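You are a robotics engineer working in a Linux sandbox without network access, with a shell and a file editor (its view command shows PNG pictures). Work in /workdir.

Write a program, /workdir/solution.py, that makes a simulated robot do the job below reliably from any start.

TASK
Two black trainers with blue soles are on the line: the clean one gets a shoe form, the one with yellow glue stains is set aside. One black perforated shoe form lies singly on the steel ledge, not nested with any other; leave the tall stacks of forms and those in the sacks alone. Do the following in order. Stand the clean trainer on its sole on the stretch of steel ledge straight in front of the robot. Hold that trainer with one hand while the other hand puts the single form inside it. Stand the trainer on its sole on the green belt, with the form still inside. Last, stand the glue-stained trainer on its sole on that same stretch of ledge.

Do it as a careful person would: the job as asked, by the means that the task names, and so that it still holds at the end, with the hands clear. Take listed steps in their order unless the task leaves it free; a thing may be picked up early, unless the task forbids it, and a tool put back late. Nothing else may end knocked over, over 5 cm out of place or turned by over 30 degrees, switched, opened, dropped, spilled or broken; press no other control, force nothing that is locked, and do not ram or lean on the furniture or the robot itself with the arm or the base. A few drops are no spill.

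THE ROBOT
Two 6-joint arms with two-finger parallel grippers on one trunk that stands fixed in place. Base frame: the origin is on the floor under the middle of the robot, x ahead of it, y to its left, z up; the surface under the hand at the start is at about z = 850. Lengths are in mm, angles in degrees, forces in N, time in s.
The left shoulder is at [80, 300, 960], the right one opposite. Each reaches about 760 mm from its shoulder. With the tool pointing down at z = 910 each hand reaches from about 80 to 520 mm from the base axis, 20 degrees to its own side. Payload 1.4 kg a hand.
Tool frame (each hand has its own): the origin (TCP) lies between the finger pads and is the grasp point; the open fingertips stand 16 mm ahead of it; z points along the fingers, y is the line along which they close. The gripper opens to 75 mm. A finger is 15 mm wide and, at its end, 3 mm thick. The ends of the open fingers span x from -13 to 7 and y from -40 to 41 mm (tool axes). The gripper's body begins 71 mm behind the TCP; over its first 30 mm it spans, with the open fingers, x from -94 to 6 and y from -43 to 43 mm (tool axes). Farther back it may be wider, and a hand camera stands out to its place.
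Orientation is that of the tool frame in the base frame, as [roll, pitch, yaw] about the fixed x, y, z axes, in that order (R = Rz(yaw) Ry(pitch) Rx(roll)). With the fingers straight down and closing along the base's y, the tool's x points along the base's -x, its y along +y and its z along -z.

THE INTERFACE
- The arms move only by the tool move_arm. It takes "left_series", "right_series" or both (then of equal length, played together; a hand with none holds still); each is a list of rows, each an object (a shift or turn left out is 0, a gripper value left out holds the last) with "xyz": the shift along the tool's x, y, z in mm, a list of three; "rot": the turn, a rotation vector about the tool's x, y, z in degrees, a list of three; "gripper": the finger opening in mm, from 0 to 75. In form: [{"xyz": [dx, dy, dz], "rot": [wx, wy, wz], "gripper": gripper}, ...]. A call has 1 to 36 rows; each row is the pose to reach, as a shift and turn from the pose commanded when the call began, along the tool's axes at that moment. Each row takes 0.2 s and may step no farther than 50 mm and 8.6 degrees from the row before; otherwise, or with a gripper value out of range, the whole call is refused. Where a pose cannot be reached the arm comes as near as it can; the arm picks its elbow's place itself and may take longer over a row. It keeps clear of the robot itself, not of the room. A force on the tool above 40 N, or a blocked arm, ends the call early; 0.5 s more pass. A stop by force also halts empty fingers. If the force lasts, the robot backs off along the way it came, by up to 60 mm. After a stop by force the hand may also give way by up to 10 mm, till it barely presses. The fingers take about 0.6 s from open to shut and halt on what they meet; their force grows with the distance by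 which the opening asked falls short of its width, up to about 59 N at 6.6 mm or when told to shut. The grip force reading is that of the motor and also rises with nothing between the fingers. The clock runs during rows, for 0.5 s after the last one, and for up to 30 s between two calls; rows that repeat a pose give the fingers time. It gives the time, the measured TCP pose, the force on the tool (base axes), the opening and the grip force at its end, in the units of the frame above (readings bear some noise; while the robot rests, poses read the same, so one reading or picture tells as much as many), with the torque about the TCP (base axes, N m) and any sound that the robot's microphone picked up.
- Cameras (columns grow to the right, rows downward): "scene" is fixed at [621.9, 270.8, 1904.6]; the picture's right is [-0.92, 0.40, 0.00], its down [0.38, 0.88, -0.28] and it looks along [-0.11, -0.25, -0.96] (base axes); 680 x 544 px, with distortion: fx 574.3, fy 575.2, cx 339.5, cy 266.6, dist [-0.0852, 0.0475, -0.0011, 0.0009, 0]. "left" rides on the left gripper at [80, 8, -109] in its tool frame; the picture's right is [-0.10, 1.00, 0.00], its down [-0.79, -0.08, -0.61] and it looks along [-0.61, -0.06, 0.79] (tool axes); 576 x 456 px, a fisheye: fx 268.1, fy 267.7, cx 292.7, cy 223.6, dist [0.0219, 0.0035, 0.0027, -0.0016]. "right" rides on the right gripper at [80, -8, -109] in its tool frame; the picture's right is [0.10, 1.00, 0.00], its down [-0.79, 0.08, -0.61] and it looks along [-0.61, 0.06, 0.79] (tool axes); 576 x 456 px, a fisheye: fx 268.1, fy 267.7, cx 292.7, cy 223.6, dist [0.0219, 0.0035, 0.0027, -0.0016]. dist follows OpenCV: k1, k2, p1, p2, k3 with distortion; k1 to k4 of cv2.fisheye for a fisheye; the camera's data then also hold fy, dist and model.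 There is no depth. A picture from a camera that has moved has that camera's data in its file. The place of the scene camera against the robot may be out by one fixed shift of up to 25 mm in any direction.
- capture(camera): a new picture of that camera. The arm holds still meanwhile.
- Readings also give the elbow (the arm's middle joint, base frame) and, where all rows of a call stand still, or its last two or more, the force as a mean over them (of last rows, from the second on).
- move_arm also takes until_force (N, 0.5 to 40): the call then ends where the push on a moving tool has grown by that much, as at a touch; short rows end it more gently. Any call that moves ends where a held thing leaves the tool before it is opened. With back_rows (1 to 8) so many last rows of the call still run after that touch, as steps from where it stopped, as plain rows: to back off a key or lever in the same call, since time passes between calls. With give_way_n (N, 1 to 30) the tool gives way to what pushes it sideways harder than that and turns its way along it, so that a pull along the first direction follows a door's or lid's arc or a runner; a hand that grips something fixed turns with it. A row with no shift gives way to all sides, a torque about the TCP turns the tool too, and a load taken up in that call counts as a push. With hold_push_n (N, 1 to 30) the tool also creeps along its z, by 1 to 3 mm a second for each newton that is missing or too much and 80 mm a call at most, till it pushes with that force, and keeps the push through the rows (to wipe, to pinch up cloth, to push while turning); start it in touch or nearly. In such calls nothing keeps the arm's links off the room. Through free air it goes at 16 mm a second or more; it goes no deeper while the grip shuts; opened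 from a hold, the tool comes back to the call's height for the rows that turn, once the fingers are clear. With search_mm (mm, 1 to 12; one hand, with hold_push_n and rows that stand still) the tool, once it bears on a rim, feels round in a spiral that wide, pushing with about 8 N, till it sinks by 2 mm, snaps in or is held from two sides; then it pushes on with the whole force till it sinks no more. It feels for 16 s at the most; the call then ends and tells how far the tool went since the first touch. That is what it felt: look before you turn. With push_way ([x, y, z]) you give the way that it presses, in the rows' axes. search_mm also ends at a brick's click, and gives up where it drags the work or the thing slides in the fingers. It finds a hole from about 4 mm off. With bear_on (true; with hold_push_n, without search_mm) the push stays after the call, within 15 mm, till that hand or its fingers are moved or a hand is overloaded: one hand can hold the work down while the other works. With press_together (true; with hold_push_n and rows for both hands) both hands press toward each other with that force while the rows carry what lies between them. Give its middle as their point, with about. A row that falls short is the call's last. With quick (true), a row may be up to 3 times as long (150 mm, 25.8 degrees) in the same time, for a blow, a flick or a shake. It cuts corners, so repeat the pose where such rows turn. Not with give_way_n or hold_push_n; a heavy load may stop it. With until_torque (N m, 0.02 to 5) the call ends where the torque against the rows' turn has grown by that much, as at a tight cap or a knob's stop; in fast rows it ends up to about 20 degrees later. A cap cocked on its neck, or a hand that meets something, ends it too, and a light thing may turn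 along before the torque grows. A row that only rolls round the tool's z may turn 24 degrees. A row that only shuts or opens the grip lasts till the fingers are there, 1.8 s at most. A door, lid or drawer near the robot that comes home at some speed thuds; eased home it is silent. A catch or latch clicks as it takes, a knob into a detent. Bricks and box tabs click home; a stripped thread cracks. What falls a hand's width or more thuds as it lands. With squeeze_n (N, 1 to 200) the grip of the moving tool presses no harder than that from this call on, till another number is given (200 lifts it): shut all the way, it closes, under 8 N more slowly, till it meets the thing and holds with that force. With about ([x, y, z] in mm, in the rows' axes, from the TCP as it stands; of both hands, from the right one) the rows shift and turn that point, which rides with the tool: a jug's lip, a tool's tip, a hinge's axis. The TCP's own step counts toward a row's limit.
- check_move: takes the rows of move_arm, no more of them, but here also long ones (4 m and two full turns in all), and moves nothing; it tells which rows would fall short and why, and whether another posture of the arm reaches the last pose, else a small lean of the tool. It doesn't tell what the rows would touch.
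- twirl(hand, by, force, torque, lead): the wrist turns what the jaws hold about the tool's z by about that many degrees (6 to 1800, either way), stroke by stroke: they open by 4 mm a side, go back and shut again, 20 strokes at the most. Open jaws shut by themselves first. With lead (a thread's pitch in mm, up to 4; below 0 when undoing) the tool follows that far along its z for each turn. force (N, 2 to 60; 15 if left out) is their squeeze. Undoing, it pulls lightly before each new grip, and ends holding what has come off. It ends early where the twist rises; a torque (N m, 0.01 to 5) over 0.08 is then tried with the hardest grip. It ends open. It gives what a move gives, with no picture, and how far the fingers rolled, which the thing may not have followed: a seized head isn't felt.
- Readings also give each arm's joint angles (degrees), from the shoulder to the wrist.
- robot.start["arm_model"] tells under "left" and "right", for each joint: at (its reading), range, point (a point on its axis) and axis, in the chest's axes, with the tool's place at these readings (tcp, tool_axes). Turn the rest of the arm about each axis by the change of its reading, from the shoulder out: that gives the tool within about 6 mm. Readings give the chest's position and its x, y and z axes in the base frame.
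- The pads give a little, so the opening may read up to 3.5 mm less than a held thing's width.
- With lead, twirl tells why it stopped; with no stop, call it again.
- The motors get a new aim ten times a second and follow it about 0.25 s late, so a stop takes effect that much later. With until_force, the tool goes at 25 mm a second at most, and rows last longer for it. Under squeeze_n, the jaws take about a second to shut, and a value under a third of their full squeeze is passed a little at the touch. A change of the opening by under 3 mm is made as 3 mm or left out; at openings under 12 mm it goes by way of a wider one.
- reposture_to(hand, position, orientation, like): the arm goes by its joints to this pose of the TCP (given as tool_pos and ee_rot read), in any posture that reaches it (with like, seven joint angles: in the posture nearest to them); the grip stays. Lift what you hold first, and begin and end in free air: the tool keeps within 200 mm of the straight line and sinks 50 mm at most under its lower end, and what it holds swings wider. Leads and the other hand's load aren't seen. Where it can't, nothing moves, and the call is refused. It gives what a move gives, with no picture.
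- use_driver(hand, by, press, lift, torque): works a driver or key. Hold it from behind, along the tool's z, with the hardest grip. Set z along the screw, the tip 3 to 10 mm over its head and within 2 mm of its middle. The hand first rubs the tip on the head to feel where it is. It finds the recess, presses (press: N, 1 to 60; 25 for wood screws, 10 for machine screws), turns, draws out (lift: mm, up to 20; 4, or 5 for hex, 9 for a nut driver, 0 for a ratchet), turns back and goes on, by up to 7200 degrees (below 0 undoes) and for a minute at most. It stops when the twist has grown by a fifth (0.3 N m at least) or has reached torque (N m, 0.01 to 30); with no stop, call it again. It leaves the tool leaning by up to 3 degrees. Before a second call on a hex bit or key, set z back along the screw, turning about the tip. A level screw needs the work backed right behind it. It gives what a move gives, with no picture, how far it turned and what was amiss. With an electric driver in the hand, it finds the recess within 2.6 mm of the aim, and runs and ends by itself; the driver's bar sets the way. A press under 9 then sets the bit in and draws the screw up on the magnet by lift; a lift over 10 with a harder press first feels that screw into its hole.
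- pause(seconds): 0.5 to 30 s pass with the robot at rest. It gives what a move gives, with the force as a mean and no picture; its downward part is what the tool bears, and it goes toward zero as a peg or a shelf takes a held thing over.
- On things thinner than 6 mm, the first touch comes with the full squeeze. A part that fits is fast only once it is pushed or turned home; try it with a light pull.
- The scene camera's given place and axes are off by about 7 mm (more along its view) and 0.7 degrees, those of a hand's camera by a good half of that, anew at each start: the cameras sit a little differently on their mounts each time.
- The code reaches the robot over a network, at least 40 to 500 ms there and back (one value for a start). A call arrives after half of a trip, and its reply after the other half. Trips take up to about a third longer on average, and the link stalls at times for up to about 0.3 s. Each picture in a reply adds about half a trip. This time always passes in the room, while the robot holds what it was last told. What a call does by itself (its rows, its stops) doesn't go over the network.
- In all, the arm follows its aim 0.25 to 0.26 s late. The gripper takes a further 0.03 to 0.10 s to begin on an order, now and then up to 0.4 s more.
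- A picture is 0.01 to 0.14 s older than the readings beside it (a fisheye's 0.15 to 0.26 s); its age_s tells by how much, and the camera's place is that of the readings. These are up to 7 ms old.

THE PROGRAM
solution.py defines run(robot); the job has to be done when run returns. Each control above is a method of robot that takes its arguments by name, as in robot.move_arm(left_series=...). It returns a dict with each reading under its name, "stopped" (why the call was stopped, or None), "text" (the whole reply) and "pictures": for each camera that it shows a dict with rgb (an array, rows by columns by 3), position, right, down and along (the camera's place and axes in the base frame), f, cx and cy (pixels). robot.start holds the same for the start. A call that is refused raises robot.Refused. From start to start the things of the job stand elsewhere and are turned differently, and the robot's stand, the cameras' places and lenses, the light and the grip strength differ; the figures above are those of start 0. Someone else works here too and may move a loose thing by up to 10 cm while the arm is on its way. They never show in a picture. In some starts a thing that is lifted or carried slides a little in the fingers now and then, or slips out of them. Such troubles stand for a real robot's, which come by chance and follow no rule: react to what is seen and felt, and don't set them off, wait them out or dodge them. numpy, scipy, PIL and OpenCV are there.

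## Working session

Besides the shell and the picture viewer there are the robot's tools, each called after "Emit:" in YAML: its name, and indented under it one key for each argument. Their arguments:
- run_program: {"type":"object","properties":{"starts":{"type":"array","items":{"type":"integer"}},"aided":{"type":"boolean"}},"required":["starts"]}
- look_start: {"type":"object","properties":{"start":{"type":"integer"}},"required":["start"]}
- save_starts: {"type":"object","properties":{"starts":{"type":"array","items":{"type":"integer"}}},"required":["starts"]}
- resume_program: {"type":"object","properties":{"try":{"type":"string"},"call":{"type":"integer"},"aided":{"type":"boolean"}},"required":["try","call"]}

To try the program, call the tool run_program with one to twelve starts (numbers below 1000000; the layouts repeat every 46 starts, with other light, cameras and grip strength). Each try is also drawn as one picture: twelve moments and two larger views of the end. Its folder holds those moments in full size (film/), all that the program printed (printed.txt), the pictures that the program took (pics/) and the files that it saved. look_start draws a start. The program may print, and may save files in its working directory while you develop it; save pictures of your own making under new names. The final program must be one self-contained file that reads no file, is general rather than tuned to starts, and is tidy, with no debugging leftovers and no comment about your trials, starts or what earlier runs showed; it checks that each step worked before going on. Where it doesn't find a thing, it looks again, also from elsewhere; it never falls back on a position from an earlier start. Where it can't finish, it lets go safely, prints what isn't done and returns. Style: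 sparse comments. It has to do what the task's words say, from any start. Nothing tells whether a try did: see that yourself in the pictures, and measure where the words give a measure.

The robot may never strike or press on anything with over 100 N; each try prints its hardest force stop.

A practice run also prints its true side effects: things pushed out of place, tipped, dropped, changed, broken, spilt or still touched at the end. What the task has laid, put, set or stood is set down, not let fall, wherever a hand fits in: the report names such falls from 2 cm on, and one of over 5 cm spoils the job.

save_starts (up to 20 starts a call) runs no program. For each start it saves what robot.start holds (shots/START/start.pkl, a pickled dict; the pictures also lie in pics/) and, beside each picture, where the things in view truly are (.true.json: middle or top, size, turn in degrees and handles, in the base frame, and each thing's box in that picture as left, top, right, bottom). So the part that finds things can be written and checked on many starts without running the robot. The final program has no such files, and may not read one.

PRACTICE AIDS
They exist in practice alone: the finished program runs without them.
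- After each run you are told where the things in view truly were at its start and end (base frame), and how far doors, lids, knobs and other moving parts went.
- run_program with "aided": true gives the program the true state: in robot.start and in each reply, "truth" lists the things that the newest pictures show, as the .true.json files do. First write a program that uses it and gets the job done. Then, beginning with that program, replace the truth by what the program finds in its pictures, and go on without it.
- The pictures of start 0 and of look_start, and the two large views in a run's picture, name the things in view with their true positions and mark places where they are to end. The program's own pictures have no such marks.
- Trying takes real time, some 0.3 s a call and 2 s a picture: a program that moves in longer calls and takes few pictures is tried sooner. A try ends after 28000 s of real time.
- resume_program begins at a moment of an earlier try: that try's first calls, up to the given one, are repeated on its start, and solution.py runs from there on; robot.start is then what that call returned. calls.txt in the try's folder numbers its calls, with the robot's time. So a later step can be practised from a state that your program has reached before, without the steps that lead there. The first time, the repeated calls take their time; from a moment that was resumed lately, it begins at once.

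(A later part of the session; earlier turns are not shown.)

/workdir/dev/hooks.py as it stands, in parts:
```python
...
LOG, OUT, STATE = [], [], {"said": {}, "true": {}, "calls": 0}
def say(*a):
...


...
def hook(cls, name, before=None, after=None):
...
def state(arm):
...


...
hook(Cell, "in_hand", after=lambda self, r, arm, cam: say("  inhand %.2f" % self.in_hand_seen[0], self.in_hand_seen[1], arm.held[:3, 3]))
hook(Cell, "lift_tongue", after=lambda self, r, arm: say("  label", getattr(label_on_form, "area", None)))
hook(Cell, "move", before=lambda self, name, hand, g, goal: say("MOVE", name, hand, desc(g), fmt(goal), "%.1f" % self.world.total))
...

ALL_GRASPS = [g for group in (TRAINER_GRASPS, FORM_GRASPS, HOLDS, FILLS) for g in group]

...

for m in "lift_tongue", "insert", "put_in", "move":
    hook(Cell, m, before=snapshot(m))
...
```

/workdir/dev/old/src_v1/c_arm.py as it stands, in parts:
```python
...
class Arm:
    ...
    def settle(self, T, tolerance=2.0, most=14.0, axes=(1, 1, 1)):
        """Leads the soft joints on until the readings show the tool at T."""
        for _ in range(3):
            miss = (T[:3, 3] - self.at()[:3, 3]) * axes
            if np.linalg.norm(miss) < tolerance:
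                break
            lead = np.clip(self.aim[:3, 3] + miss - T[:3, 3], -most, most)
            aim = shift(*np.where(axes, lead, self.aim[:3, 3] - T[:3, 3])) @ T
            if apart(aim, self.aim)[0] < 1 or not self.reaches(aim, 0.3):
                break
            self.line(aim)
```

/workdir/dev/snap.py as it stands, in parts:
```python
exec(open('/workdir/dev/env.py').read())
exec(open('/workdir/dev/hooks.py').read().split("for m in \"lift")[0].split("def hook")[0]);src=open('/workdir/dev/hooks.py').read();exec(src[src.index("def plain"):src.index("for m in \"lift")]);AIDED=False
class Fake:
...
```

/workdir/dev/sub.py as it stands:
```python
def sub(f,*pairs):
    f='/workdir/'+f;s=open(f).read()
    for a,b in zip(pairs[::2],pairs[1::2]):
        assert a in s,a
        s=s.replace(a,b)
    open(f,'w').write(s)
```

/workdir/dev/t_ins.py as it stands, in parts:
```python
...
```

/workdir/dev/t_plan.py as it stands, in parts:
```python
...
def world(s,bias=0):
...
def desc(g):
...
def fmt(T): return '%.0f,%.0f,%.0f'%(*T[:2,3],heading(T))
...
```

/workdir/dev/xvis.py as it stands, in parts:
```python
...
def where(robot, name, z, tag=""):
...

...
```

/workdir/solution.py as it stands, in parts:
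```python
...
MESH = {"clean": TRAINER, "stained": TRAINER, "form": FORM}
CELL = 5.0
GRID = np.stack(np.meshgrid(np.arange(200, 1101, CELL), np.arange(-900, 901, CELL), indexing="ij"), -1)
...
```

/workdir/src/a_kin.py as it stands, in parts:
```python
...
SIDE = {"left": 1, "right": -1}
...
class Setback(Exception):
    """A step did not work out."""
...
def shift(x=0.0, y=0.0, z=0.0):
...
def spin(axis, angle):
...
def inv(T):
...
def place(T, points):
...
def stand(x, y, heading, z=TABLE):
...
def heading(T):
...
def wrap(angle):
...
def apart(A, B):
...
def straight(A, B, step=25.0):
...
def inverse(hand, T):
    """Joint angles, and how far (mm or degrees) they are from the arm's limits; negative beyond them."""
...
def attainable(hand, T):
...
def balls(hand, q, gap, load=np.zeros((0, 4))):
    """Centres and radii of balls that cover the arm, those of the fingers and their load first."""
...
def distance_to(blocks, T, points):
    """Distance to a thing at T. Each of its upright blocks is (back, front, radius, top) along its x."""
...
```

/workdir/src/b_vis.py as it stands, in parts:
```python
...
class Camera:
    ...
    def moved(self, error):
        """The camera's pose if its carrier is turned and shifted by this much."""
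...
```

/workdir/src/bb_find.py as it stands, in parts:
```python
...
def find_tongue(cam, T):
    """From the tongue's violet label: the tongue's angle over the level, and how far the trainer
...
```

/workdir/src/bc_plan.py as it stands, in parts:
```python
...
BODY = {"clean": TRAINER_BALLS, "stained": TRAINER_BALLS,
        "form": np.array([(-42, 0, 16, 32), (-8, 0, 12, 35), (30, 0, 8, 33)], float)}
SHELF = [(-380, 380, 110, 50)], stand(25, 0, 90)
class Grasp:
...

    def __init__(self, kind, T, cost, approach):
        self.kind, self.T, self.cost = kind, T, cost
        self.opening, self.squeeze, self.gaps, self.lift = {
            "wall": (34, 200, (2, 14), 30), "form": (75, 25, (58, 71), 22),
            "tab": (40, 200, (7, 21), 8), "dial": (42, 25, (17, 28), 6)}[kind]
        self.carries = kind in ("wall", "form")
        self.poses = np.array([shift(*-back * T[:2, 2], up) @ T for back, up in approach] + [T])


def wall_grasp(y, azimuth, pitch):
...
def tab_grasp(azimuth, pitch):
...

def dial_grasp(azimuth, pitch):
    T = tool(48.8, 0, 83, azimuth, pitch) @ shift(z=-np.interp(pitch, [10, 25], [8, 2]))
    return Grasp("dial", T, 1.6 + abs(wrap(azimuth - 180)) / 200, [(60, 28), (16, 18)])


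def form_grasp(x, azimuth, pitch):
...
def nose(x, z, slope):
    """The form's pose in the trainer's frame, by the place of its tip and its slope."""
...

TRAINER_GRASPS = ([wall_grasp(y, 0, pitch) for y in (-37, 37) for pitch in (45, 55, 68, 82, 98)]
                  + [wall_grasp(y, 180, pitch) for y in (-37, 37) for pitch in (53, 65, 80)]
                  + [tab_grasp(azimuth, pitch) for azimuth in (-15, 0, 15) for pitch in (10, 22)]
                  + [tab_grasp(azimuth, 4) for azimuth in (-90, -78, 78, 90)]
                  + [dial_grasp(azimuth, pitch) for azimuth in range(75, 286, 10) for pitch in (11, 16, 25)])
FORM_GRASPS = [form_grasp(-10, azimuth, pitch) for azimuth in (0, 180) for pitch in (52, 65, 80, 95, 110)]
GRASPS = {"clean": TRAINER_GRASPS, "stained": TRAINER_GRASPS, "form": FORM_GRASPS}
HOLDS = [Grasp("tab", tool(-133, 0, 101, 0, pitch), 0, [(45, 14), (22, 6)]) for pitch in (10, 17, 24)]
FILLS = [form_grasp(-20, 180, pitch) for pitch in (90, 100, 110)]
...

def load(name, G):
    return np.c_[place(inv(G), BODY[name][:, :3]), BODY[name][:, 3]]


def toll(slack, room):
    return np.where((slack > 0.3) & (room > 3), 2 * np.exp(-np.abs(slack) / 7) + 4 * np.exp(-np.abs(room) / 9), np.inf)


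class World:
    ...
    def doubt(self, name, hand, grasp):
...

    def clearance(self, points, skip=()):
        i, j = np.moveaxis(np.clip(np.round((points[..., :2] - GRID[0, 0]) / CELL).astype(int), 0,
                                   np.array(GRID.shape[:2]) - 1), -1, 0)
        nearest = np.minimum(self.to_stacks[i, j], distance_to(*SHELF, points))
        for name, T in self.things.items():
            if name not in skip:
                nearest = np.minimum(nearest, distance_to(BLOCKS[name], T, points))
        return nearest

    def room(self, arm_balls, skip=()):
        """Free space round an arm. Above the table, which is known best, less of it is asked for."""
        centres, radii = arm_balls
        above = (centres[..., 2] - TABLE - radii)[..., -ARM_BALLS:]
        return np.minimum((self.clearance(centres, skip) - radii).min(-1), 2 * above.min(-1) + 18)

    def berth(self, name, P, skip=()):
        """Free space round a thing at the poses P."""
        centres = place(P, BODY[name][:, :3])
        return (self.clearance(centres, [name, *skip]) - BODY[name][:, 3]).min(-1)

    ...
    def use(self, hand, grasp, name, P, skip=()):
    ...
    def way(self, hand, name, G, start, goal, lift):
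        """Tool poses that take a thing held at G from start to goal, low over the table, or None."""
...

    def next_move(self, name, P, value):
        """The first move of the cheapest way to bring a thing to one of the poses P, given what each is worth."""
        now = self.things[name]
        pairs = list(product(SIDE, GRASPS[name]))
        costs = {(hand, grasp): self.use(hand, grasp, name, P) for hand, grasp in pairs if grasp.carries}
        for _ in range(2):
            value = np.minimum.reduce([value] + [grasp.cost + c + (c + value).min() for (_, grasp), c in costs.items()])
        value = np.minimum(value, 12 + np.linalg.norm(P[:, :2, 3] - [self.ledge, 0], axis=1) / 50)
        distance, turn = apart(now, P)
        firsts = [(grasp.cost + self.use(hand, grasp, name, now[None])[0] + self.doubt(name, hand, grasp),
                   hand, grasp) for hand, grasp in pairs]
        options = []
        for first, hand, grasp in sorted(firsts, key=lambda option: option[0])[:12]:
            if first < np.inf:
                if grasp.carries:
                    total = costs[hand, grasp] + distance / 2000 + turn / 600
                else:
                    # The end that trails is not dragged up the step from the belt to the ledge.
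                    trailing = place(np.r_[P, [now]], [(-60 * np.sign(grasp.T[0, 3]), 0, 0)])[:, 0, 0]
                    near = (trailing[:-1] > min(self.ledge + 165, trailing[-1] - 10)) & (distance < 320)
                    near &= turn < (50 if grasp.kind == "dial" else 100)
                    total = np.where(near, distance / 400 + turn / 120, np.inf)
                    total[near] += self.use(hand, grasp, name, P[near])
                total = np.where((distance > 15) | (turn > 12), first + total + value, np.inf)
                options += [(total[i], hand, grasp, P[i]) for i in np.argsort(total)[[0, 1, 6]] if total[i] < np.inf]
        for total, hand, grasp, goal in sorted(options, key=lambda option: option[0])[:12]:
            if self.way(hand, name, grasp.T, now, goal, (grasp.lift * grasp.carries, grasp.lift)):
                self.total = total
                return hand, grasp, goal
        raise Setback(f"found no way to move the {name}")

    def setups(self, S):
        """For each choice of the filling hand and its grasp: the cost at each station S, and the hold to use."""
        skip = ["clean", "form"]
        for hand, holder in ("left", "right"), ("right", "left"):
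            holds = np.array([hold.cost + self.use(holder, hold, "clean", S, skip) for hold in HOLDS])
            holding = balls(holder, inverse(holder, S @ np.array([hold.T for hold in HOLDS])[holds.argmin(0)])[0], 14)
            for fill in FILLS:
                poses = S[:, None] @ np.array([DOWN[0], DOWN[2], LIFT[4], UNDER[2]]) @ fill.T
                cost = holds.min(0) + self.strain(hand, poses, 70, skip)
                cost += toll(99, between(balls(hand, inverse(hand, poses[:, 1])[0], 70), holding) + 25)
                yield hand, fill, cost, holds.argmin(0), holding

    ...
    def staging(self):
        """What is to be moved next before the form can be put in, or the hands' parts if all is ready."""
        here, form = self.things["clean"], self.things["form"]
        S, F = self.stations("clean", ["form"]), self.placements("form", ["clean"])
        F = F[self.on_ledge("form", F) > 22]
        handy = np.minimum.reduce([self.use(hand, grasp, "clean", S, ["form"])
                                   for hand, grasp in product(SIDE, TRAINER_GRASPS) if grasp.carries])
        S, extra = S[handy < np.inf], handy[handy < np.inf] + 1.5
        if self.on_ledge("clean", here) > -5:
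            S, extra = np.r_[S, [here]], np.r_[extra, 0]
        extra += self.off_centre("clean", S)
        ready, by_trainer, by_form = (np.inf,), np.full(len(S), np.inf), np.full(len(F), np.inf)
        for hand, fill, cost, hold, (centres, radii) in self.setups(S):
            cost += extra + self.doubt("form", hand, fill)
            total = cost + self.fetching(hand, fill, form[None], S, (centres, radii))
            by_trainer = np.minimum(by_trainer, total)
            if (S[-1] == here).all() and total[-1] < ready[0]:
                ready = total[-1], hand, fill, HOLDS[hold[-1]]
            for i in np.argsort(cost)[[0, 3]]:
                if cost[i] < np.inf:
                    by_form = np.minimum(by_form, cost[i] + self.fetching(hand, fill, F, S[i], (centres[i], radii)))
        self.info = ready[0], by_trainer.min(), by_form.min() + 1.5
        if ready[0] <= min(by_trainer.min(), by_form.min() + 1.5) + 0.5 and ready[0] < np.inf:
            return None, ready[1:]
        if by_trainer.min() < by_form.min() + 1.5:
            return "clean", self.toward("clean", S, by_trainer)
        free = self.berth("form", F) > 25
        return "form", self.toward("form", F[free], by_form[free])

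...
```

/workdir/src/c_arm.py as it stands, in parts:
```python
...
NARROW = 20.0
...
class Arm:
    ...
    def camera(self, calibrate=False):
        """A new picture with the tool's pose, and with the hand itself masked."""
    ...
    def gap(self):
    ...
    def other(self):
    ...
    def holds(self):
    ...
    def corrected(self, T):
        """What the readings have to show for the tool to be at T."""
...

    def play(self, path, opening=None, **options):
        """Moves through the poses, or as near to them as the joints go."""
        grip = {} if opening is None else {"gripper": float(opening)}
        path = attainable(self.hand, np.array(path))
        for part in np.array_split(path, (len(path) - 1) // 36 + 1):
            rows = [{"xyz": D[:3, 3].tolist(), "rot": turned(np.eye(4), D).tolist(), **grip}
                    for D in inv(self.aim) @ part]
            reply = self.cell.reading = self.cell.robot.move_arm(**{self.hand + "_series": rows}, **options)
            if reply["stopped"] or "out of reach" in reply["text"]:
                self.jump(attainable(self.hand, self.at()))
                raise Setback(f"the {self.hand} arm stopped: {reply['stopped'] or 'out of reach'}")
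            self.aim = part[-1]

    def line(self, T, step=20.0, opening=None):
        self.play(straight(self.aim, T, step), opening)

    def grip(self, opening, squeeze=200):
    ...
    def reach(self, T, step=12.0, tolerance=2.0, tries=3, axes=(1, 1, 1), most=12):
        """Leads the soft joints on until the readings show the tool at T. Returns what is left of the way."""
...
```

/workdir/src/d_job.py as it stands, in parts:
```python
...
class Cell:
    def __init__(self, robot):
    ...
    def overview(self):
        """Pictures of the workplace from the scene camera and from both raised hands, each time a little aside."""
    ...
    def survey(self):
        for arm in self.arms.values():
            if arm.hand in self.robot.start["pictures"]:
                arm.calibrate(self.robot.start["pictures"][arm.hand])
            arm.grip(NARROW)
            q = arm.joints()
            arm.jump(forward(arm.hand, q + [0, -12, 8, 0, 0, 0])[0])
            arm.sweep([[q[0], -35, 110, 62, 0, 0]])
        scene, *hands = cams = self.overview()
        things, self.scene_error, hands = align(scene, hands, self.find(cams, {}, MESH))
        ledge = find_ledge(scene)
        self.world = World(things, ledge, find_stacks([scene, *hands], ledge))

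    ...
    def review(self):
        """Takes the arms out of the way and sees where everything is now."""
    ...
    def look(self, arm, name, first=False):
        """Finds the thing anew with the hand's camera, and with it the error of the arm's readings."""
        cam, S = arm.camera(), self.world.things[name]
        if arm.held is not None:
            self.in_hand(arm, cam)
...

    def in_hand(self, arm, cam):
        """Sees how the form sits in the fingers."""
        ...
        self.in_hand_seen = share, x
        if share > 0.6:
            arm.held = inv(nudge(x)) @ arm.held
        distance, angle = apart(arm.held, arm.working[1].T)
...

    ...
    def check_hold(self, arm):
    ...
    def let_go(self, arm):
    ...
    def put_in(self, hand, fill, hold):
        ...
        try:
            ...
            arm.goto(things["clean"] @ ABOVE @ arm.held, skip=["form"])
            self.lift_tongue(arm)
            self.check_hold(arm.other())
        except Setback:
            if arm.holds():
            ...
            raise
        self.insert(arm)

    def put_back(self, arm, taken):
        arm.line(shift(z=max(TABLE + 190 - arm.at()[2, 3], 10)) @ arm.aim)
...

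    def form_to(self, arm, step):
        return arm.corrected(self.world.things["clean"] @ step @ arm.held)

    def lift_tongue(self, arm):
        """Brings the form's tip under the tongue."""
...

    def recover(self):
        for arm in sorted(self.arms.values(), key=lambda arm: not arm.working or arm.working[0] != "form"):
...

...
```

```bash
cd /workdir; cat > /tmp/e.py <<'E'
exec(open('/workdir/dev/sub.py').read())
s=open('src/bc_plan.py').read()
a,b=s.index('FILLS = '),s.index('def load(')
s=s[:a]+'''FILLS = [form_grasp(-20, 180, pitch) for pitch in (98, 106, 114)]
# The form's tip goes down behind the tongue, lifts it, and goes on under it.
ABOVE = nose(10, 125, 40)
DOWN = np.array([nose(-40, 105, 48), nose(-42, 67, 51), nose(-35, 35, 54)])
LIFT = np.array([nose(-21, 34, 49), nose(-18, 50, 39), nose(-12, 71, 29), nose(-3, 86, 24), nose(3, 92, 23)])
UNDER = np.array([nose(10, 80, 23), nose(17, 61, 27), nose(27, 44, 32), nose(36, 27, 39)])


'''+s[b:]
open('src/bc_plan.py','w').write(s)
sub('src/bc_plan.py',
'np.array([DOWN[0], DOWN[2], LIFT[4], UNDER[2]])','np.array([DOWN[0], DOWN[-1], LIFT[-1], UNDER[-1]])',
'''    def __init__(self, kind, T, cost, approach):''','''    def __init__(self, kind, T, cost, approach, spare=0):''',
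'''for back, up in approach] + [T])''','''for back, up in approach] + [T @ shift(z=-spare)])''',
'''def dial_grasp(azimuth, pitch):''','''def dial_grasp(azimuth, pitch, spare=0):''',
'''1.6 + abs(wrap(azimuth - 180)) / 200, [(60, 28), (16, 18)])''','''1.6 + abs(wrap(azimuth - 180)) / 200 + spare / 2, [(60, 28), (16 + spare, 18)], spare)''',
'''for pitch in (11, 16, 25)])''','''for pitch in (11, 16, 25)]
                  + [dial_grasp(azimuth, 11, 8) for azimuth in range(80, 281, 10)])''',
'''2 * np.exp(-np.abs(slack) / 7) + 4 * np.exp(-np.abs(room) / 9)''','''2 * np.exp(-np.abs(slack) / 7) + 6 * np.exp(-np.abs(room) / 8)''',
'''    def clearance(self, points, skip=()):
''','''    def clearance(self, points, radii, skip):
        """Free space round balls. That to the stacks, which are known least, counts for less."""
''',
'''        nearest = np.minimum(self.to_stacks[i, j], distance_to(*SHELF, points))
''','''        nearest = distance_to(*SHELF, points)
''',
'''T, points))
        return nearest

    def room''','''T, points))
        return np.minimum(nearest - radii, 0.55 * (self.to_stacks[i, j] - radii)).min(-1)

    def room''',
'(self.clearance(centres, skip) - radii).min(-1), 2 *','self.clearance(centres, radii, skip), 2 *',
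'(self.clearance(centres, [name, *skip]) - BODY[name][:, 3]).min(-1)','self.clearance(centres, BODY[name][:, 3], [name, *skip])',
'''                    near &= turn < (50 if grasp.kind == "dial" else 100)
''','''                    near &= spares_dial(now, P) & (turn < 75) if grasp.kind == "dial" else turn < 100
''',
'self.way(hand, name, grasp.T, now, goal,','self.way(hand, name, grasp.poses[-1], now, goal,',
'''def toll(''','''def spares_dial(start, P):
    """Whether a drag by the dial to P turns it toward its stop: the hand has to turn to the left
    at least as much as the trailing trainer would by itself."""
    x, y, _ = np.moveaxis(place(inv(start) @ P, [(49, 0, 0)])[:, 0] - [49, 0, 0], -1, 0)
    bearing = np.arctan2(y, x)
    by_itself = bearing - 2 * np.arctan(np.tan(bearing / 2) * np.exp(-np.hypot(x, y) / 122))
    return wrap(heading(P) - heading(start)) > np.degrees(by_itself) - 12


def toll(''')
s=open('src/d_job.py').read()
a,b=s.index('    def form_to('),s.index('    def recover(')
s=s[:a]+'''    def form_to(self, arm, step, tries=1, most=5):
        arm.reach(arm.corrected(self.world.things["clean"] @ step @ arm.held), 8, 2.5, tries, most=most)

    def tongue(self, arm):
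        """The tongue's angle, -90 if it is out of sight. While it is low, it also shows where the trainer is."""
        cam, things = arm.camera(), self.world.things
        if arm.held is not None:
            self.check_hold(arm)
            self.in_hand(arm, cam)
        cam.T = cam.moved([*arm.error[:3], 0, 0, arm.error[3]])
        angle, x, y = self.tongue_seen = find_tongue(cam, things["clean"]) or (-90, 0, 0)
        if -35 < angle < 25:
            things["clean"] = things["clean"] @ shift(x, y)
        return angle

    def slip_under(self, arm, lower):
        """One try to lead the form under the tongue. Backs out and returns False if the tongue goes down."""
        self.form_to(arm, DOWN[0], 2)
        self.look(arm, "clean")
        self.form_to(arm, DOWN[1], 3)
        self.look(arm, "clean")
        self.tongue(arm)
        self.form_to(arm, shift(z=-lower) @ DOWN[2], 3)
        way_out = [nose(-30, 90, 45)]
        try:
            if self.tongue(arm) > -38:
                for step in LIFT:
                    self.form_to(arm, shift(z=-lower) @ step, most=2)
                angle = self.tongue(arm)
                if 5 < angle < 37:
                    self.form_to(arm, shift(4, 0, min(42 - angle, 14)) @ LIFT[-1], most=2)
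                    angle = self.tongue(arm)
                for step in UNDER if angle > 28 else ():
                    way_out.append(step)
                    self.form_to(arm, step, 1 + (len(way_out) > len(UNDER)))
                    if self.tongue(arm) < 20:
                        break
                    if len(way_out) > len(UNDER):
                        way_out = []
        finally:
            for step in way_out[::-1] if arm.holds() else ():
                self.form_to(arm, step, most=0)
        return not way_out

    def release_form(self, arm):
        things = self.world.things
        arm.grip(75)
        arm.held = None
        del things["form"]
        arm.line(attainable(arm.hand, things["clean"] @ shift(-22, 0, 40) @ inv(things["clean"]) @ arm.aim))
        arm.working = None
        angle = self.tongue(arm)
        arm.grip(NARROW)
        self.let_go(arm.other())
        self.review()

'''+s[b:]
open('src/d_job.py','w').write(s)
sub('src/d_job.py',
'''            self.lift_tongue(arm)
            self.check_hold(arm.other())
''','''            self.insert(arm)
''',
'''            raise
        self.insert(arm)
''','''            raise
        self.release_form(arm)

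    def insert(self, arm):
        self.look(arm, "clean", first=True)
        if not any(self.slip_under(arm, lower) for lower in (0, 4, -3)):
            raise Setback("could not lift the tongue")
        self.check_hold(arm.other())
''',
'''        if share > 0.6:
            arm.held''','''        if share > 0.85 or share > 0.7 and (np.abs(x) > 9).any():
            arm.held''')
sub('dev/hooks.py',
'''hook(Cell, "lift_tongue", after=lambda self, r, arm: say("  label", getattr(label_on_form, "area", None)))''',
'''hook(Cell, "tongue", after=lambda self, r, arm: say(f"  tongue#{len(LOG) - 1}", np.round(getattr(self, "tongue_seen", 0)), state(arm)))
hook(Cell, "slip_under", after=lambda self, r, *a: say("UNDER", r))''',
'for m in "lift_tongue", "insert", "put_in", "move":','for m in "insert", "put_in", "move":')
E
python /tmp/e.py; sed -i 's/for m in \\"lift/for m in \\"insert/g' dev/snap.py; python dev/t_ins.py "[(-40,105,48,-20,98),(-42,67,51,-20,98),(-35,35,54,-20,98),(-21,34,49,-20,98),(-35,35,54,-20,114),(36,27,39,-20,98)]"; grep -n "def in_hand" -A14 src/d_job.py | head -3;  (python dev/t_plan.py "range(0,46,2)" > /tmp/p0.txt & python dev/t_plan.py "range(1,46,2)" > /tmp/p1.txt; wait); sort -n /tmp/p0.txt /tmp/p1.txt | sed 's/>[-0-9,]*//g' | cut -c1-170
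```

```text
 -40 105  48 finger z 167 heel 167 cam  47,211 pivot gap  72
 -42  67  51 finger z 132 heel 134 cam  51,169 pivot gap  66
 -35  35  54 finger z 102 heel 119 cam  63,132 pivot gap  63
 -21  34  49 finger z  97 heel 120 cam  68,139 pivot gap  53 theta    9 r  57 s  43 margin  29
 -35  35  54 finger z 102 heel 119 cam  49,171 pivot gap  63
  36  27  39 finger z  80 heel 134 cam 105,146 pivot gap   7 theta   47 r  57 s  94 margin  90
92:    def in_hand(self, arm, cam):
93-        """Sees how the form sits in the fingers."""
94-        sigma = [2, 6, 4, 6, 1.5, 5]
 0 Fl:form0/65 Cl:dial175/16 Cr:dial155/25[8] Cl:wall0/45 Cr:wall0/45 FILL l form-0/82 tab0/24 [2.6] Cr:tab-15/22 Sr:dial95/11[5] Sr:wall180/53 6s
 1 Fr:form0/80 Fl:form180/65 Cr:tab15/22 Cl:wall0/55 FILL r form-0/74 tab0/24 [3.2] Cl:wall0/45 Sr:wall0/45 5s
 2 Fr:form0/80 Cl:dial115/11[9] Cr:wall180/53 FILL r form-0/82 tab0/24 [2.6] Cl:wall0/45 Sr:dial-155/25 Sr:wall180/53 5s
 3 Fr:form0/80 Cl:dial-125/16[5] Cl:wall180/53 Cr:wall180/53 FILL r form-0/82 tab0/24 [3.8] Cl:wall0/45 Sr:dial-165/16 Sr:wall180/53 6s
 4 Fl:form180/65 Cl:tab-78/4[6] Cr:wall0/45 FILL l form-0/82 tab0/24 [3.5] Cr:wall0/45 Cr:tab0/10 Sl:tab15/10 Sl:wall0/45 5s
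 5 Fr:form180/65 Cr:dial-175/16 Cr:wall180/53 FILL r form-0/82 tab0/24 [3.3] Cl:wall0/45 Sr:dial135/25 Sr:wall180/53 5s
 6 Fr:form180/80 Cl:dial-125/16 Cl:wall180/53 Cr:wall180/53 FILL r form-0/82 tab0/24 [2.4] Cl:wall0/45 Sl:tab0/10 Sr:wall0/45 6s
 7 Fr:form0/52 FAIL found no way to move the clean 2s
 8 Fl:form180/65 Fl:form180/65 Cr:tab15/22 Cl:wall0/45 FILL r form-0/66 tab0/24 [3.3] Cl:wall0/45 Sr:dial-125/16 Sr:wall180/53 6s
 9 Cr:dial-145/16 Cr:wall180/53 FILL r form-0/66 tab0/24 [3.5] Cl:wall0/45 Cl:tab0/22 Sr:dial-175/16 Sr:wall180/53 5s
10 Fr:form0/80 Cr:dial165/25 Cr:wall180/53 FILL r form-0/82 tab0/24 [3.9] Cl:wall0/45 Sr:tab0/22 Sr:wall0/45 5s
11 Fr:form180/52 Cl:dial-115/11[25] Cl:dial-135/16[6] Cl:wall180/53 Cr:wall180/53 FILL r form-0/82 tab0/24 [2.9] Cl:wall0/45[5] Sr:tab-15/22 Sr:wall0/45 7s
12 Fl:form180/65 Cl:dial75/16 Cl:wall0/45 Cr:wall0/45 FILL l form-0/82 tab0/24 [3.2] Cr:tab-15/22 Sr:dial125/16 Sr:wall180/53 6s
13 Fl:form180/70 Cl:dial-165/25[6] Cl:wall180/53 FILL l form-0/82 tab0/24 [2.9] Cr:tab-15/22 Sr:dial-175/16 Sr:wall180/53 5s
14 Fl:form180/65 Fl:form-0/70 Cl:dial135/16 Cl:wall180/65 FILL l form-0/66 tab0/24 [3.7] Cl:wall0/82 Cl:wall0/45 Sl:dial-85/11[6] Sl:wall180/53 7s
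15 Fl:form180/65 Cl:tab90/4[8] Cl:wall0/55 Cr:wall0/45 Fl:form-0/85 FILL l form-0/82 tab0/24 [3.4] Cr:wall0/45 Cr:tab0/10 FAIL found no way to move the stained 7s
16 Fl:form180/80 Cl:dial-175/16 Cl:wall180/53 FILL l form-0/82 tab0/24 [3.8] Cr:tab-15/22 Sr:dial125/16 Sr:wall180/53 5s
17 Cl:tab-15/22 Cl:wall0/45 FILL r form-0/82 tab0/24 [3.1] Cl:wall0/45 Sr:dial-115/16 Sr:wall180/53 4s
18 Fl:form180/70 Cl:dial-165/16 Cl:wall180/53 FILL l form-0/82 tab0/24 [2.8] Cr:wall0/45 Cr:tab0/10 Sr:dial115/16 Sr:wall180/53 5s
19 Fl:form0/80 Fr:form180/80 Cr:dial155/16 Cl:wall180/53 Cr:wall180/53 FILL r form-0/82 tab0/24 [4.1] Cl:wall0/45 Sr:wall0/45 6s
20 Fr:form0/80 Cr:tab0/22 Cl:wall0/45 FILL r form-0/82 tab0/24 [2.7] Cl:wall0/45 Cr:wall0/45 Sr:tab0/22 Sr:wall0/45 5s
22 Fl:form180/85 Cl:dial-155/16[21] Cr:dial-145/16 Cl:wall180/53 FILL l form-0/82 tab0/24 [2.9] Cr:tab-15/22 Sr:dial105/16 Sr:wall180/53 6s
23 Fl:form180/52 Cl:wall0/45 FILL r form-0/74 tab0/24 [4.9] Cl:wall0/45 Sr:dial135/25 Sr:wall180/53 4s
24 Fr:form180/65 Cr:dial-155/16 Cr:wall180/53 FILL r form-0/82 tab0/24 [2.5] Cl:wall0/45 Cr:wall0/45 Sr:dial145/16 Sr:wall180/53 5s
25 Fr:form0/80 Fr:form-0/70 Cl:tab78/4[23] Cr:dial105/16 Cr:wall180/53 FILL r form-0/66 tab0/24 [5.4] Cl:wall0/45[13] Cl:tab0/22 Sr:tab0/22 Sr:wall0/45 7s
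26 Fl:form180/65 Fl:form180/65 Cr:dial155/16 Cr:wall180/53 FILL r form-0/66 tab0/24 [3.0] Cl:wall0/45 Sr:dial95/16 Sr:wall180/53 5s
27 Fl:form180/80 Cl:dial115/16 Cl:wall180/53 FILL l form-0/82 tab0/24 [2.9] Cr:tab-15/22 Sr:wall0/45 5s
28 Fl:form0/65 Fr:form-0/85 Cl:tab78/4[6] Cl:wall0/45 FILL r form-0/82 tab0/24 [5.4] Cl:wall0/45[13] Cl:tab15/10 Sr:tab0/22 Sr:wall0/45 4s
29 Fl:form0/80 Cl:dial-105/16[21] Cl:dial175/25[7] Cl:wall180/53 FILL l form-0/82 tab0/24 [3.2] Cr:wall0/45 Cr:tab0/22 Sr:dial85/16 Sr:wall180/53 6s
30 Fl:form180/70 Fr:form180/65 Cr:tab0/10 Cl:wall0/45 FILL r form-0/82 tab0/24 [4.6] Cl:wall0/45 Sr:dial105/16 Sr:wall180/53 5s
31 Fr:form180/65 Cr:dial-145/16 Cl:wall180/53 Cr:wall180/53 FILL r form-0/82 tab0/24 [3.1] Cl:wall0/45 Sr:dial145/16 Sr:wall180/53 5s
32 Fl:form180/65 Cl:tab0/22 Cr:wall0/45 Fl:form-0/85[5] FILL l form-0/82 tab0/24 [3.3] Cr:wall0/45 Cl:wall0/45 Sr:dial-165/11[8] Sl:wall180/53 5s
33 Fl:form180/52 Fr:form-0/85 Cr:tab0/10 Cl:wall0/45 FILL r form-0/82 tab0/24 [6.1] Cl:wall0/45[13] Cl:wall0/45[13] Cl:tab0/10 Sr:dial95/25 Sr:wall180/53 5s
34 Fl:form-0/70 Cl:tab0/22 Cl:wall0/45 Cr:wall0/45 FILL l form-0/74 tab0/24 [2.7] Cr:wall0/45 Cl:wall0/45 Sl:tab0/10 Sl:wall0/45 5s
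35 Fl:form180/65 Cl:tab0/22 Cl:wall0/45 FILL r form-0/66 tab0/24 [2.5] Cl:wall0/45[13] Cl:tab0/22 Sr:dial-125/16 Sr:wall180/53 5s
36 Fr:form180/52 Fr:form180/52 Cl:dial-165/25[20] Cr:dial-155/25[5] Cr:dial175/25 Cr:wall180/53 Cl:wall180/53 FILL l form-0/82 tab0/24 [5.9] Cr:wall0/45 Cr:tab0/22 Sr:dia
37 Fl:form180/85 Cl:dial-175/25 Cl:wall180/53 FILL l form-0/82 tab0/24 [3.7] Cr:wall0/45 Cl:wall0/45 Sl:tab78/4[7] Sl:wall0/45 5s
38 Fr:form180/65 Cr:dial-85/16 Cl:wall180/53 Cr:wall180/53 FILL r form-0/82 tab0/24 [3.0] Cl:wall0/45 Sr:dial-135/25 Sr:wall180/53 6s
39 Fl:form0/80 Fr:form180/65 Cr:tab-78/4[7] Cr:wall0/45 Cl:wall0/45 FILL r form-0/82 tab0/24 [3.9] Cl:wall0/45 Cr:wall0/45 Sr:dial-175/16 Sr:wall180/53 7s
40 Fl:form180/65 Cl:dial165/16[5] Cr:wall180/53 Fl:form180/65 FILL r form-0/66 tab0/24 [3.3] Cl:wall0/45 Cr:wall0/45 Sr:tab0/22 Sr:wall0/45 6s
41 Fl:form180/65 Cl:dial-145/25[7] Cl:dial-155/25[19] Cl:dial-155/25[7] Cl:wall180/53 Cr:wall180/53 Cl:wall0/45 FILL r form-0/66 tab0/24 [4.2] Cl:wall0/45 Sr:wall0/45 8s
42 Fl:form180/65 Cr:dial-155/16 Cr:wall180/53 FILL r form-0/66 tab0/24 [3.5] Cl:wall0/45 Sr:wall0/45 4s
43 Fl:form180/65 Cl:tab15/22 Cl:wall0/45 FILL r form-0/74 tab0/24 [3.3] Cl:wall0/45 Sr:tab0/22 Sr:wall0/45 5s
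44 Fl:form180/85 Cl:dial175/16 Cl:wall180/53 FILL l form-0/82 tab0/24 [3.1] Cr:wall0/45 Cl:wall0/45 Sl:tab15/22 Sl:wall0/45 5s
45 Fl:form-0/70 Cl:dial145/25 Cl:wall180/53 FILL l form-0/66 tab0/24 [2.1] Cr:wall0/45 Cl:wall0/45 Sl:tab0/22 Sl:wall0/45 6s
```

```bash
cd /workdir; for r in 019_start42 020_start17 020_start20 020_start23 020_start30 021_start0 021_start14 021_start17 021_start25 021_start7; do dev/lg $r | awk -v r=$r '/world/{w=$0} /MOVE.*dial/{print r, w; print "   ", $0; f=1; next} /MOVE|FILL/{f=0} f&&/TRUE/&&/(clean|stained|dial)/{print "      ", $0}' | cut -c1-150; done | sed 's/| form[^|]*//'
```

```text
019_start42  141 81 world form 459,-317,162 | clean 758,-34,172 | stained 691,-202,4
     141 81 MOVE clean right dial-175/16 555,-75,-150 3.9
        154 85 TRUE c.dial 0 | c.ngue -19.7 | s.ngue -21.4
        159 89 TRUE s.dial 0
        169 97 TRUE clean 752 -27 903 h171 t0 z848
        185 107 TRUE clean 558 -77 905 h-152 t0 z849
        198 115 TRUE clean 553 -79 905 h-152 t0 z850
021_start0  139 105 world form 500,192,-89 | clean 805,187,-159 | stained 815,-118,-100
     139 105 MOVE clean left dial175/16 557,45,180 4.4
        150 109 TRUE c.dial 0 | c.ngue -19.7
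        171 127 TRUE clean 547 44 906 h-180 t1 z847 
        182 137 TRUE clean 545 40 905 h-179 t0 z850 
021_start0  381 292 world clean 378,73,87 | stained 815,-118,-100
     381 292 MOVE clean left dial-155/25 657,75,90 3.5
        410 315 TRUE clean 651 63 905 h95 t3 z847 | c.dial 15.1
        424 324 TRUE clean 666 85 903 h100 t0 z848 
021_start0  424 324 world clean 670,89,101 | stained 815,-118,-100
     424 324 MOVE stained right dial105/11 577,-165,-120 4.8
        435 328 TRUE s.dial 0 | s.ngue -21.4
        455 344 TRUE stained 572 -163 905 h-120 t1 z847
        467 353 TRUE stained 569 -163 905 h-120 t1 z847
021_start0  482 359 world clean 670,89,101 | stained 574,-162,-120
     482 359 MOVE stained right dial125/25 577,-165,-135 3.1
        499 371 TRUE stained 572 -162 905 h-119 t1 z847 | s.ngue -22.8
        503 376 TRUE stained 573 -159 905 h-119 t1 z847 | s.ngue -20.9
        508 380 TRUE stained 569 -157 905 h-125 t1 z847 | s.dial 10.9
        521 390 TRUE stained 572 -156 905 h-125 t1 z847
021_start0  521 390 world clean 670,89,101 | stained 577,-155,-125
     521 390 MOVE stained left dial105/16 557,-165,-150 3.3
        545 407 TRUE stained 550 -168 905 h-145 t0 z850
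        557 415 TRUE stained 546 -163 905 h-146 t0 z850
021_start14  70 49 world form 512,392,-88 | clean 840,291,-133 | stained 746,-49,58
     70 49 MOVE clean left dial135/11 584,215,-135 4.5
        81 53 TRUE c.dial 0 | c.ngue -19.7
        106 74 TRUE clean 586 222 905 h-135 t0 z849 | c.ngue -15.2
        120 85 TRUE clean 580 221 905 h-133 t1 z847
021_start25  107 72 world form 539,-317,74 | clean 644,-8,-67 | stained 836,-217,-4
     107 72 MOVE clean right dial95/16 673,20,-45 3.9
        127 86 TRUE clean 643 1 910 h-67 t11 z846 | c.ngue -11.9 | s.ngue -21.4
        131 91 TRUE clean 642 0 909 h-67 t10 z846
        138 96 TRUE clean 670 16 906 h-39 t1 z849 | c.dial 5.9 | c.ngue -14.1
        152 106 TRUE clean 671 16 904 h-38 t1 z847
021_start25  669 468 world clean 443,-157,-87 | stained 836,-217,-4
     669 468 MOVE clean right dial135/25 693,20,-90 3.8
        684 480 TRUE clean 438 -152 905 h-86 t0 z850 | c.ngue -21.5
        688 485 TRUE clean 438 -147 905 h-86 t0 z850 | c.ngue -27.6
        698 491 TRUE clean 651 -11 904 h-36 t1 z847 | c.dial 57.9 | c.ngue -20.6
        712 501 TRUE clean 652 -5 904 h-33 t1 z847 
021_start7  381 252 world clean 779,27,-5 | stained 779,-245,102
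     381 252 MOVE stained right dial-105/16 575,-305,120 3.8
        390 256 TRUE s.dial 0 | s.ngue -21.4
        414 276 TRUE stained 598 -274 905 h164 t0 z849 | s.dial 45.6
        427 287 TRUE stained 593 -276 905 h164 t1 z847
021_start7  442 293 world clean 779,27,-5 | stained 598,-273,165
     442 293 MOVE stained right dial175/25 575,-275,165 2.7
        465 311 TRUE stained 583 -276 905 h163 t1 z847
        477 321 TRUE stained 573 -277 905 h163 t1 z847
```

```bash
cd /workdir; cat > /tmp/e.py <<'E'
exec(open('/workdir/dev/sub.py').read())
s=open('src/bc_plan.py').read()
a,b=s.index('def spares_dial'),s.index('def toll(')
s=s[:a]+'''def move_cost(grasp, A, B):
    """The cost of taking a thing from the poses A to the poses B."""
    x, y = np.moveaxis((B @ grasp.T)[..., :2, 3] - (A @ grasp.T)[..., :2, 3], -1, 0)
    distance, turn = np.hypot(x, y), wrap(heading(B) - heading(A))
    if grasp.carries:
        return distance / 2000 + np.abs(turn) / 600
    cost = np.where((distance < 360) & (np.abs(turn) < 100), distance / 400 + np.abs(turn) / 120, np.inf)
    if grasp.kind == "dial":
        # The dial would open if the trailing trainer turned farther to the left than the hand.
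        bearing, fade = np.radians(wrap(np.degrees(np.arctan2(y, x)) - heading(A))), np.exp(-distance / 122)
        by_itself = np.degrees(bearing - 2 * np.arctan(np.tan(bearing / 2) * fade)) - 28 * (1 - fade)
        cost += np.maximum(by_itself - turn, 0) ** 2 / 150
    return cost


'''+s[b:]
a,b=s.index('    def next_move'),s.index('        for total, hand, grasp, goal in sorted')
s=s[:a]+'''    def next_move(self, name, P, value):
        """The first move of the cheapest way to bring a thing to one of the poses P, given what each is worth."""
        now = self.things[name]
        costs = {(hand, grasp): self.use(hand, grasp, name, P) for hand, grasp in product(SIDE, RELAYS[name])}
        for _ in range(3):
            for (_, grasp), cost in costs.items():
                start, end = np.flatnonzero(cost < np.inf), np.argsort(cost + value)[:1 if grasp.carries else 120:3]
                onward = (move_cost(grasp, P[start, None], P[end]) + (cost + value)[end]).min(1)
                value[start] = np.minimum(value[start], grasp.cost + cost[start] + onward)
        value = np.minimum(value, 20 + np.linalg.norm(P[:, :2, 3] - [self.ledge, 0], axis=1) / 50)
        distance, turn = apart(now, P)
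        firsts = [(grasp.cost + self.use(hand, grasp, name, now[None])[0] + self.doubt(name, hand, grasp), hand, grasp)
                  for hand, grasp in product(SIDE, GRASPS[name])]
        options = []
        for first, hand, grasp in sorted(firsts, key=lambda option: option[0])[:16]:
            if first < np.inf:
                total = np.where((distance > 15) | (turn > 12), first + move_cost(grasp, now, P) + value, np.inf)
                total[total < np.inf] += self.use(hand, grasp, name, P[total < np.inf])
                options += [(total[i], hand, grasp, P[i]) for i in np.argsort(total)[[0, 1, 6]] if total[i] < np.inf]
'''+s[b:]
a,b=s.index('TRAINER_GRASPS = '),s.index('HOLDS = ')
s=s[:a]+'''WALLS = ([wall_grasp(y, 0, pitch) for y in (-37, 37) for pitch in (45, 55, 68, 82, 98)]
         + [wall_grasp(y, 180, pitch) for y in (-37, 37) for pitch in (53, 65, 80)])
TABS = [tab_grasp(azimuth, pitch) for pitch in (22, 10) for azimuth in (-15, 0, 15)]
FAR_TABS = [tab_grasp(azimuth, 4) for azimuth in (-90, -78, 78, 90)]
DIALS = [dial_grasp(azimuth, *how) for how in ((16,), (11,), (25,), (11, 8)) for azimuth in range(80, 281, 10)]
FORM_GRASPS = [form_grasp(-10, azimuth, pitch) for azimuth in (0, 180) for pitch in (52, 65, 80, 95, 110)]
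GRASPS = dict.fromkeys(MESH, WALLS + TABS + FAR_TABS + DIALS) | {"form": FORM_GRASPS}
RELAYS = dict.fromkeys(MESH, WALLS + TABS[:3] + DIALS[1:21:3]) | {"form": FORM_GRASPS}  # grasps to plan later moves with
'''+s[b:]
open('src/bc_plan.py','w').write(s)
sub('src/bc_plan.py','''for hand, grasp in product(SIDE, TRAINER_GRASPS) if grasp.carries])''','''for hand, grasp in product(SIDE, WALLS)])''')
sub('dev/hooks.py','(TRAINER_GRASPS, FORM_GRASPS, HOLDS, FILLS)','(GRASPS["clean"], FORM_GRASPS, HOLDS, FILLS)')
sub('src/c_arm.py',
'''    def play(self, path, opening=None, **options):
        """Moves through the poses, or as near to them as the joints go."""''','''    def play(self, path, opening=None, strict=True, **options):
        """Moves through the poses, or as near to them as the joints go."""''',
'''                raise Setback(f"the {self.hand} arm stopped: {reply['stopped'] or 'out of reach'}")
''','''                if strict or reply["stopped"]:
                    raise Setback(f"the {self.hand} arm stopped: {reply['stopped'] or 'out of reach'}")
                return
''',
'''    def line(self, T, step=20.0, opening=None):
        self.play(straight(self.aim, T, step), opening)''','''    def line(self, T, step=20.0):
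        self.play(straight(self.aim, T, step), strict=False)''')
sub('src/d_job.py','''        cam, S = arm.camera(), self.world.things[name]''','''        cam, S = arm.camera(calibrate=first and arm.gap() > 74), self.world.things[name]''',
'''        scene, *hands = cams = self.overview()
''','''        for _ in range(3):
            scene, *hands = cams = self.overview()
            if all(arm.mount_share for arm in self.arms.values()):
                break
''')
E
python /tmp/e.py; python --version; (python dev/t_plan.py "range(0,46,2)" > /tmp/p0.txt & python dev/t_plan.py "range(1,46,2)" > /tmp/p1.txt; wait); sort -n /tmp/p0.txt /tmp/p1.txt | sed 's/>[-0-9,]*//g; s/:form[-0-9/]*//g; s/FILL \(.\) form-0.\([0-9]*\) tab0.[0-9]*/FILL\1\2/; s/:wall/w/g; s/:dial/d/g; s/:tab/t/g' | cut -c1-170
```

```text
Python 3.13.15
 0 Fl Cld170/16 Clw180/53 FILLl82 [3.5] Crt-15/22 Srd100/11 5s
 1 Fr Fl Clt15/10 FILLr74 [3.2] Clt0/22 Srw0/45 4s
 2 Fr Cld110/11[8] Crw180/53 FILLr82 [2.6] Clw0/45 Crt0/10 Srd-140/25 5s
 3 Fr Cld-130/16[5] Crw180/53 FILLr82 [3.4] Clt0/22 Srd-170/16 Srw180/53 6s
 4 Fl Clt-78/4[6] Crw0/45 FILLl82 [3.5] Crw0/45 Clt0/22 Slt0/10 5s
 5 Fr Crd180/16 Crw180/53 FILLr82 [3.3] Clt0/22 Srd140/25 4s
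 6 Fr Crd-100/11 Crw180/53 FILLr82 [2.3] Clw0/45 Crt0/22 Slt0/10 5s
 7 Fr FAIL found no way to move the clean 1s
 8 Fl Fl Crt15/22 Clw0/45 FILLr66 [3.3] Clt0/22 Srd-110/25 5s
 9 Crd-140/16 Crw180/53 FILLr66 [3.5] Clt0/22 Srd180/16 Srw180/53 5s
10 Fr Crd140/25 FILLr82 [3.4] Clw0/45 Crt0/22 Srt0/22 6s
11 Fr Cld-120/11[14] Clw180/53 Crw180/53 FILLr82 [2.5] Clw0/45 Crt0/10 Srt-15/22 6s
12 Fl Cld80/16[5] Clw180/53 FILLl82 [3.0] Crt-15/22 Srd120/16 6s
13 Fl Cld-90/25[5] Crd-130/25 Clw180/53 FILLl82 [2.4] Crt-15/22 Srd180/25 8s
14 Fl Fl Cld130/16 Clw180/65 FILLl66 [3.7] Cld-110/25 Sld-80/11[6] Slw180/53 9s
15 Fl Clt90/4[8] Clw180/53 FILLl82 [3.1] Crt-15/10 FAIL found no way to move the stained 7s
16 Fl Cld180/16 Clw180/53 FILLl82 [3.8] Crt0/22 Srd130/16 7s
17 Clt-15/22 Clw0/45 FILLr82 [3.1] Clw0/45 Srd-110/16 5s
18 Fl Cld-160/16 Clw180/53 FILLl82 [2.8] Crw0/45 Crt0/10 Srd120/16 9s
19 Fl Fr Crd160/16 Crw180/53 FILLr82 [3.1] Clw0/45 Crt0/10 Srw0/45 9s
20 Fr Clw0/45 FILLr82 [2.9] Clw0/45 Crt0/10 Srt0/22 6s
22 Fl Cld-150/16[5] Clw180/53 FILLl82 [4.8] Crt0/22 Srd100/16 7s
23 Fl Clw0/45 FILLr74 [4.9] Clw0/45 Clt0/10 Srd130/25 6s
24 Fr Cld-170/16 Crw180/53 FILLr82 [2.5] Clt15/22 Srd150/16 7s
25 Fl Fl[5] Fr FAIL found no way to move the form 3s
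26 Fl Fl Crd150/16 Crw180/53 FILLr66 [3.0] Clt0/22 Srd90/16 8s
27 Fl Cld110/16 Clw180/53 FILLl82 [2.9] Crt0/22 Srw0/45 6s
28 Fl Fr Clt78/4[6] Clw0/45 Clw0/45 Clw0/45 Clw0/45 Clw0/45 LOOP Clw0/45 Crt0/10 Srt0/22 11s
29 Fl Cld-130/25[7] Clw180/53 FILLl82 [3.1] Crt0/22 Srd90/16 6s
30 Fl Crt0/22 Clw0/45 FILLr82 [3.0] Clw0/45 Clt0/22 Srd110/16 8s
31 Fr Crd-150/16 Crw180/53 FILLr82 [4.0] Clt0/22 Srd140/25 6s
32 Fl Clt0/22 Crw0/45 Fl[5] FILLl82 [3.3] Crt-15/10 Srd-170/11[11] 7s
33 Fl Fr Crt0/10 Clw0/45 FILLr82 [6.1] Clt0/22 Srd90/25 6s
34 Fl Clt0/22 Crw0/45 FILLl74 [2.7] Crt-15/10 Slt0/22 7s
35 Fl Crt0/22 Clw0/45 FILLr66 [2.5] Clw0/45 Crt0/10 Srd-120/16 12s
36 Fr Fr Cld-170/25[5] Clw180/53 FILLl82 [4.6] Crw0/45 Crt0/10 Srd160/25 8s
37 Fl Cld180/25 Clw180/53 FILLl82 [3.7] Crt-15/10 Slt78/4[7] 6s
38 Fr Crd-90/16 Crw180/53 FILLr82 [2.6] Clt0/22 Srd-120/25 7s
39 Fl Fr Crt-78/4[7] Crw180/53 FILLr82 [3.4] Clt0/22 Srd180/16 8s
40 Fl Cld180/16 Crw180/53 Fl FILLr66 [3.3] Clw0/45 Crt0/10 Srt0/22 10s
41 Fl Crd-130/11[5] Crw180/53 FILLr74 [4.1] Clt0/22 Srw0/45 6s
42 Fl Crd-150/16 Crw180/53 FILLr66 [3.5] Clt0/22 Srw0/45 6s
43 Fl Clt15/22 FILLr66 [3.0] Clt0/22 Srt0/22 5s
44 Fl Cld-160/16 Clw180/53 FILLl82 [3.1] Crw0/45 Clw0/45 Slt15/22 7s
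45 Fl Cld140/25 Clw180/53 FILLl66 [2.1] Crt0/10 Slt0/22 6s
```

```bash
cd /workdir; grep -E "^( 7|25|28) " /tmp/p0.txt /tmp/p1.txt | cut -c1-420; cat > /tmp/m.py <<'E'
import sys;sys.argv=['x','[]']
exec(open('/workdir/dev/t_plan.py').read())
for s,name in((7,'clean'),(15,'stained')):
    w=world(s);print(s,w.ledge,w.right,w.left,{k:fmt(T) for k,T in w.things.items()})
    if s==15: w.things['clean']=stand(700,300,0)
    w.things.pop('form');R=[]
    for hand,g in product(SIDE,GRASPS[name]):
        q,sl=inverse(hand,w.things[name]@g.poses)
        if sl.min()>-4:
            c,r=balls(hand,q[[0,-1]],g.opening)
            i,j=np.moveaxis(np.round((c[...,:2]-GRID[0,0])/CELL).astype(int).clip(0,[180,360]),-1,0);d=w.to_stacks[i,j]-r
            R.append((w.room((c,r),[name]).min(),hand,desc(g),sl.min().round(),d.min().round(),d.min(0).argmin(),c[-1,d.min(0).argmin()].round()))
    for x in sorted(R,key=lambda x:-x[0])[:6]: print('  %.0f'%x[0],*x[1:])
E
python /tmp/m.py
```

```text
/tmp/p0.txt:28 Fl:form0/65>440,-85,-45 Fr:form-0/85>540,-205,90 Cl:tab78/4>420,-115,-90[6] Cl:wall0/45>440,-115,-90 Cl:wall0/45>420,-115,-90 Cl:wall0/45>440,-115,-90 Cl:wall0/45>420,-115,-90 Cl:wall0/45>420,-145,-90 LOOP Cl:wall0/45>660,155,30 Cr:tab0/10>780,125,30 Sr:tab0/22>480,5,60 11s
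/tmp/p1.txt: 7 Fr:form0/52>470,25,105 FAIL found no way to move the clean 1s
/tmp/p1.txt:25 Fl:form180/52>520,25,90 Fl:form180/52>420,-65,105[5] Fr:form-0/70>540,-5,90 FAIL found no way to move the form 3s
7 430.0 -455.0 205.0 {'clean': '731,77,-35', 'form': '455,-68,29', 'stained': '773,-252,102'}
  41 right tab90/4 43.0 111.0 2 [582. 130. 972.]
  41 right tab78/4 50.0 100.0 3 [560. 128. 968.]
  28 left tab78/4 8.0 50.0 23 [ 336.  134. 1128.]
  -24 left tab-15/22 42.0 -44.0 27 [ 472.  265. 1094.]
  -24 left tab0/22 61.0 -44.0 27 [ 443.  242. 1088.]
  -24 left tab15/22 62.0 -44.0 27 [ 426.  214. 1085.]
15 430.0 -205.0 455.0 {'clean': '824,233,-88', 'form': '476,169,-149', 'stained': '806,-101,-157'}
  -5 right dial140/11 18.0 -10.0 22 [ 349. -177. 1096.]
  -9 right dial140/16 -0.0 -17.0 22 [ 355. -180. 1061.]
  -9 right dial140/11 12.0 -17.0 22 [ 353. -178. 1086.]
  -10 right dial150/11 35.0 -18.0 22 [ 346. -192. 1115.]
  -11 right dial150/11 29.0 -21.0 22 [ 351. -192. 1107.]
  -13 right dial150/16 16.0 -24.0 22 [ 352. -194. 1102.]
```

```bash
cd /workdir; cat > /tmp/m.py <<'E'
import sys;sys.argv=['x','[]']
exec(open('/workdir/dev/t_plan.py').read())
for s in 7,25,28:
    w=world(s);print(s,w.ledge,w.right,w.left,{k:fmt(T) for k,T in w.things.items()});rng=np.random.default_rng(s)
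    for i in range(7):
        try: name,m=w.staging()
        except Setback as e: print('  ',e,np.round(w.info,1));break
        if not name: print('   FILL',np.round(w.info,1));break
        w.things[name]=shift(*rng.normal(size=2)*5)@m[2]@spin(Z,rng.normal()*3);print('  ',name,m[0],desc(m[1]),fmt(m[2]),fmt(w.things[name]),np.round(w.info,1),'%.1f'%w.total)
E
python /tmp/m.py
```

```text
7 430.0 -455.0 205.0 {'clean': '731,77,-35', 'form': '455,-68,29', 'stained': '773,-252,102'}
   form right form0/52 470,25,105 470,26,104 [inf inf 5.4] 2.7
   found no way to move the clean [inf 3.9 5.4]
25 480.0 -455.0 205.0 {'clean': '751,34,-60', 'form': '397,-48,61', 'stained': '827,-209,-3'}
   form left form180/52 520,25,90 522,25,88 [inf inf 7.3] 4.2
   form left form180/52 420,-65,105 409,-65,108 [inf 8.7 7.3] 5.2
   form right form-0/70 540,-5,90 545,-8,97 [inf inf 7.3] 3.0
   found no way to move the form [inf inf 7.3]
28 480.0 -355.0 305.0 {'clean': '782,167,-33', 'form': '532,89,-24', 'stained': '807,-133,13'}
   form left form0/65 440,-85,-45 434,-84,-46 [inf inf 9.5] 4.9
   form right form-0/85 540,-205,90 537,-204,93 [inf inf 9.5] 3.2
   clean left tab78/4 420,-115,-90 420,-121,-89 [inf 8.3 9.5] 5.9
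   clean left wall0/45 440,-115,-90 438,-110,-91 [inf 8.3 inf] 2.0
   clean left wall0/45 420,-115,-90 424,-121,-85 [inf 8.3 9.5] 1.0
   clean left wall0/45 440,-115,-90 436,-118,-89 [inf 8.3 inf] 2.0
   clean left wall0/45 420,-115,-90 432,-115,-89 [inf 8.3 inf] 1.0
```

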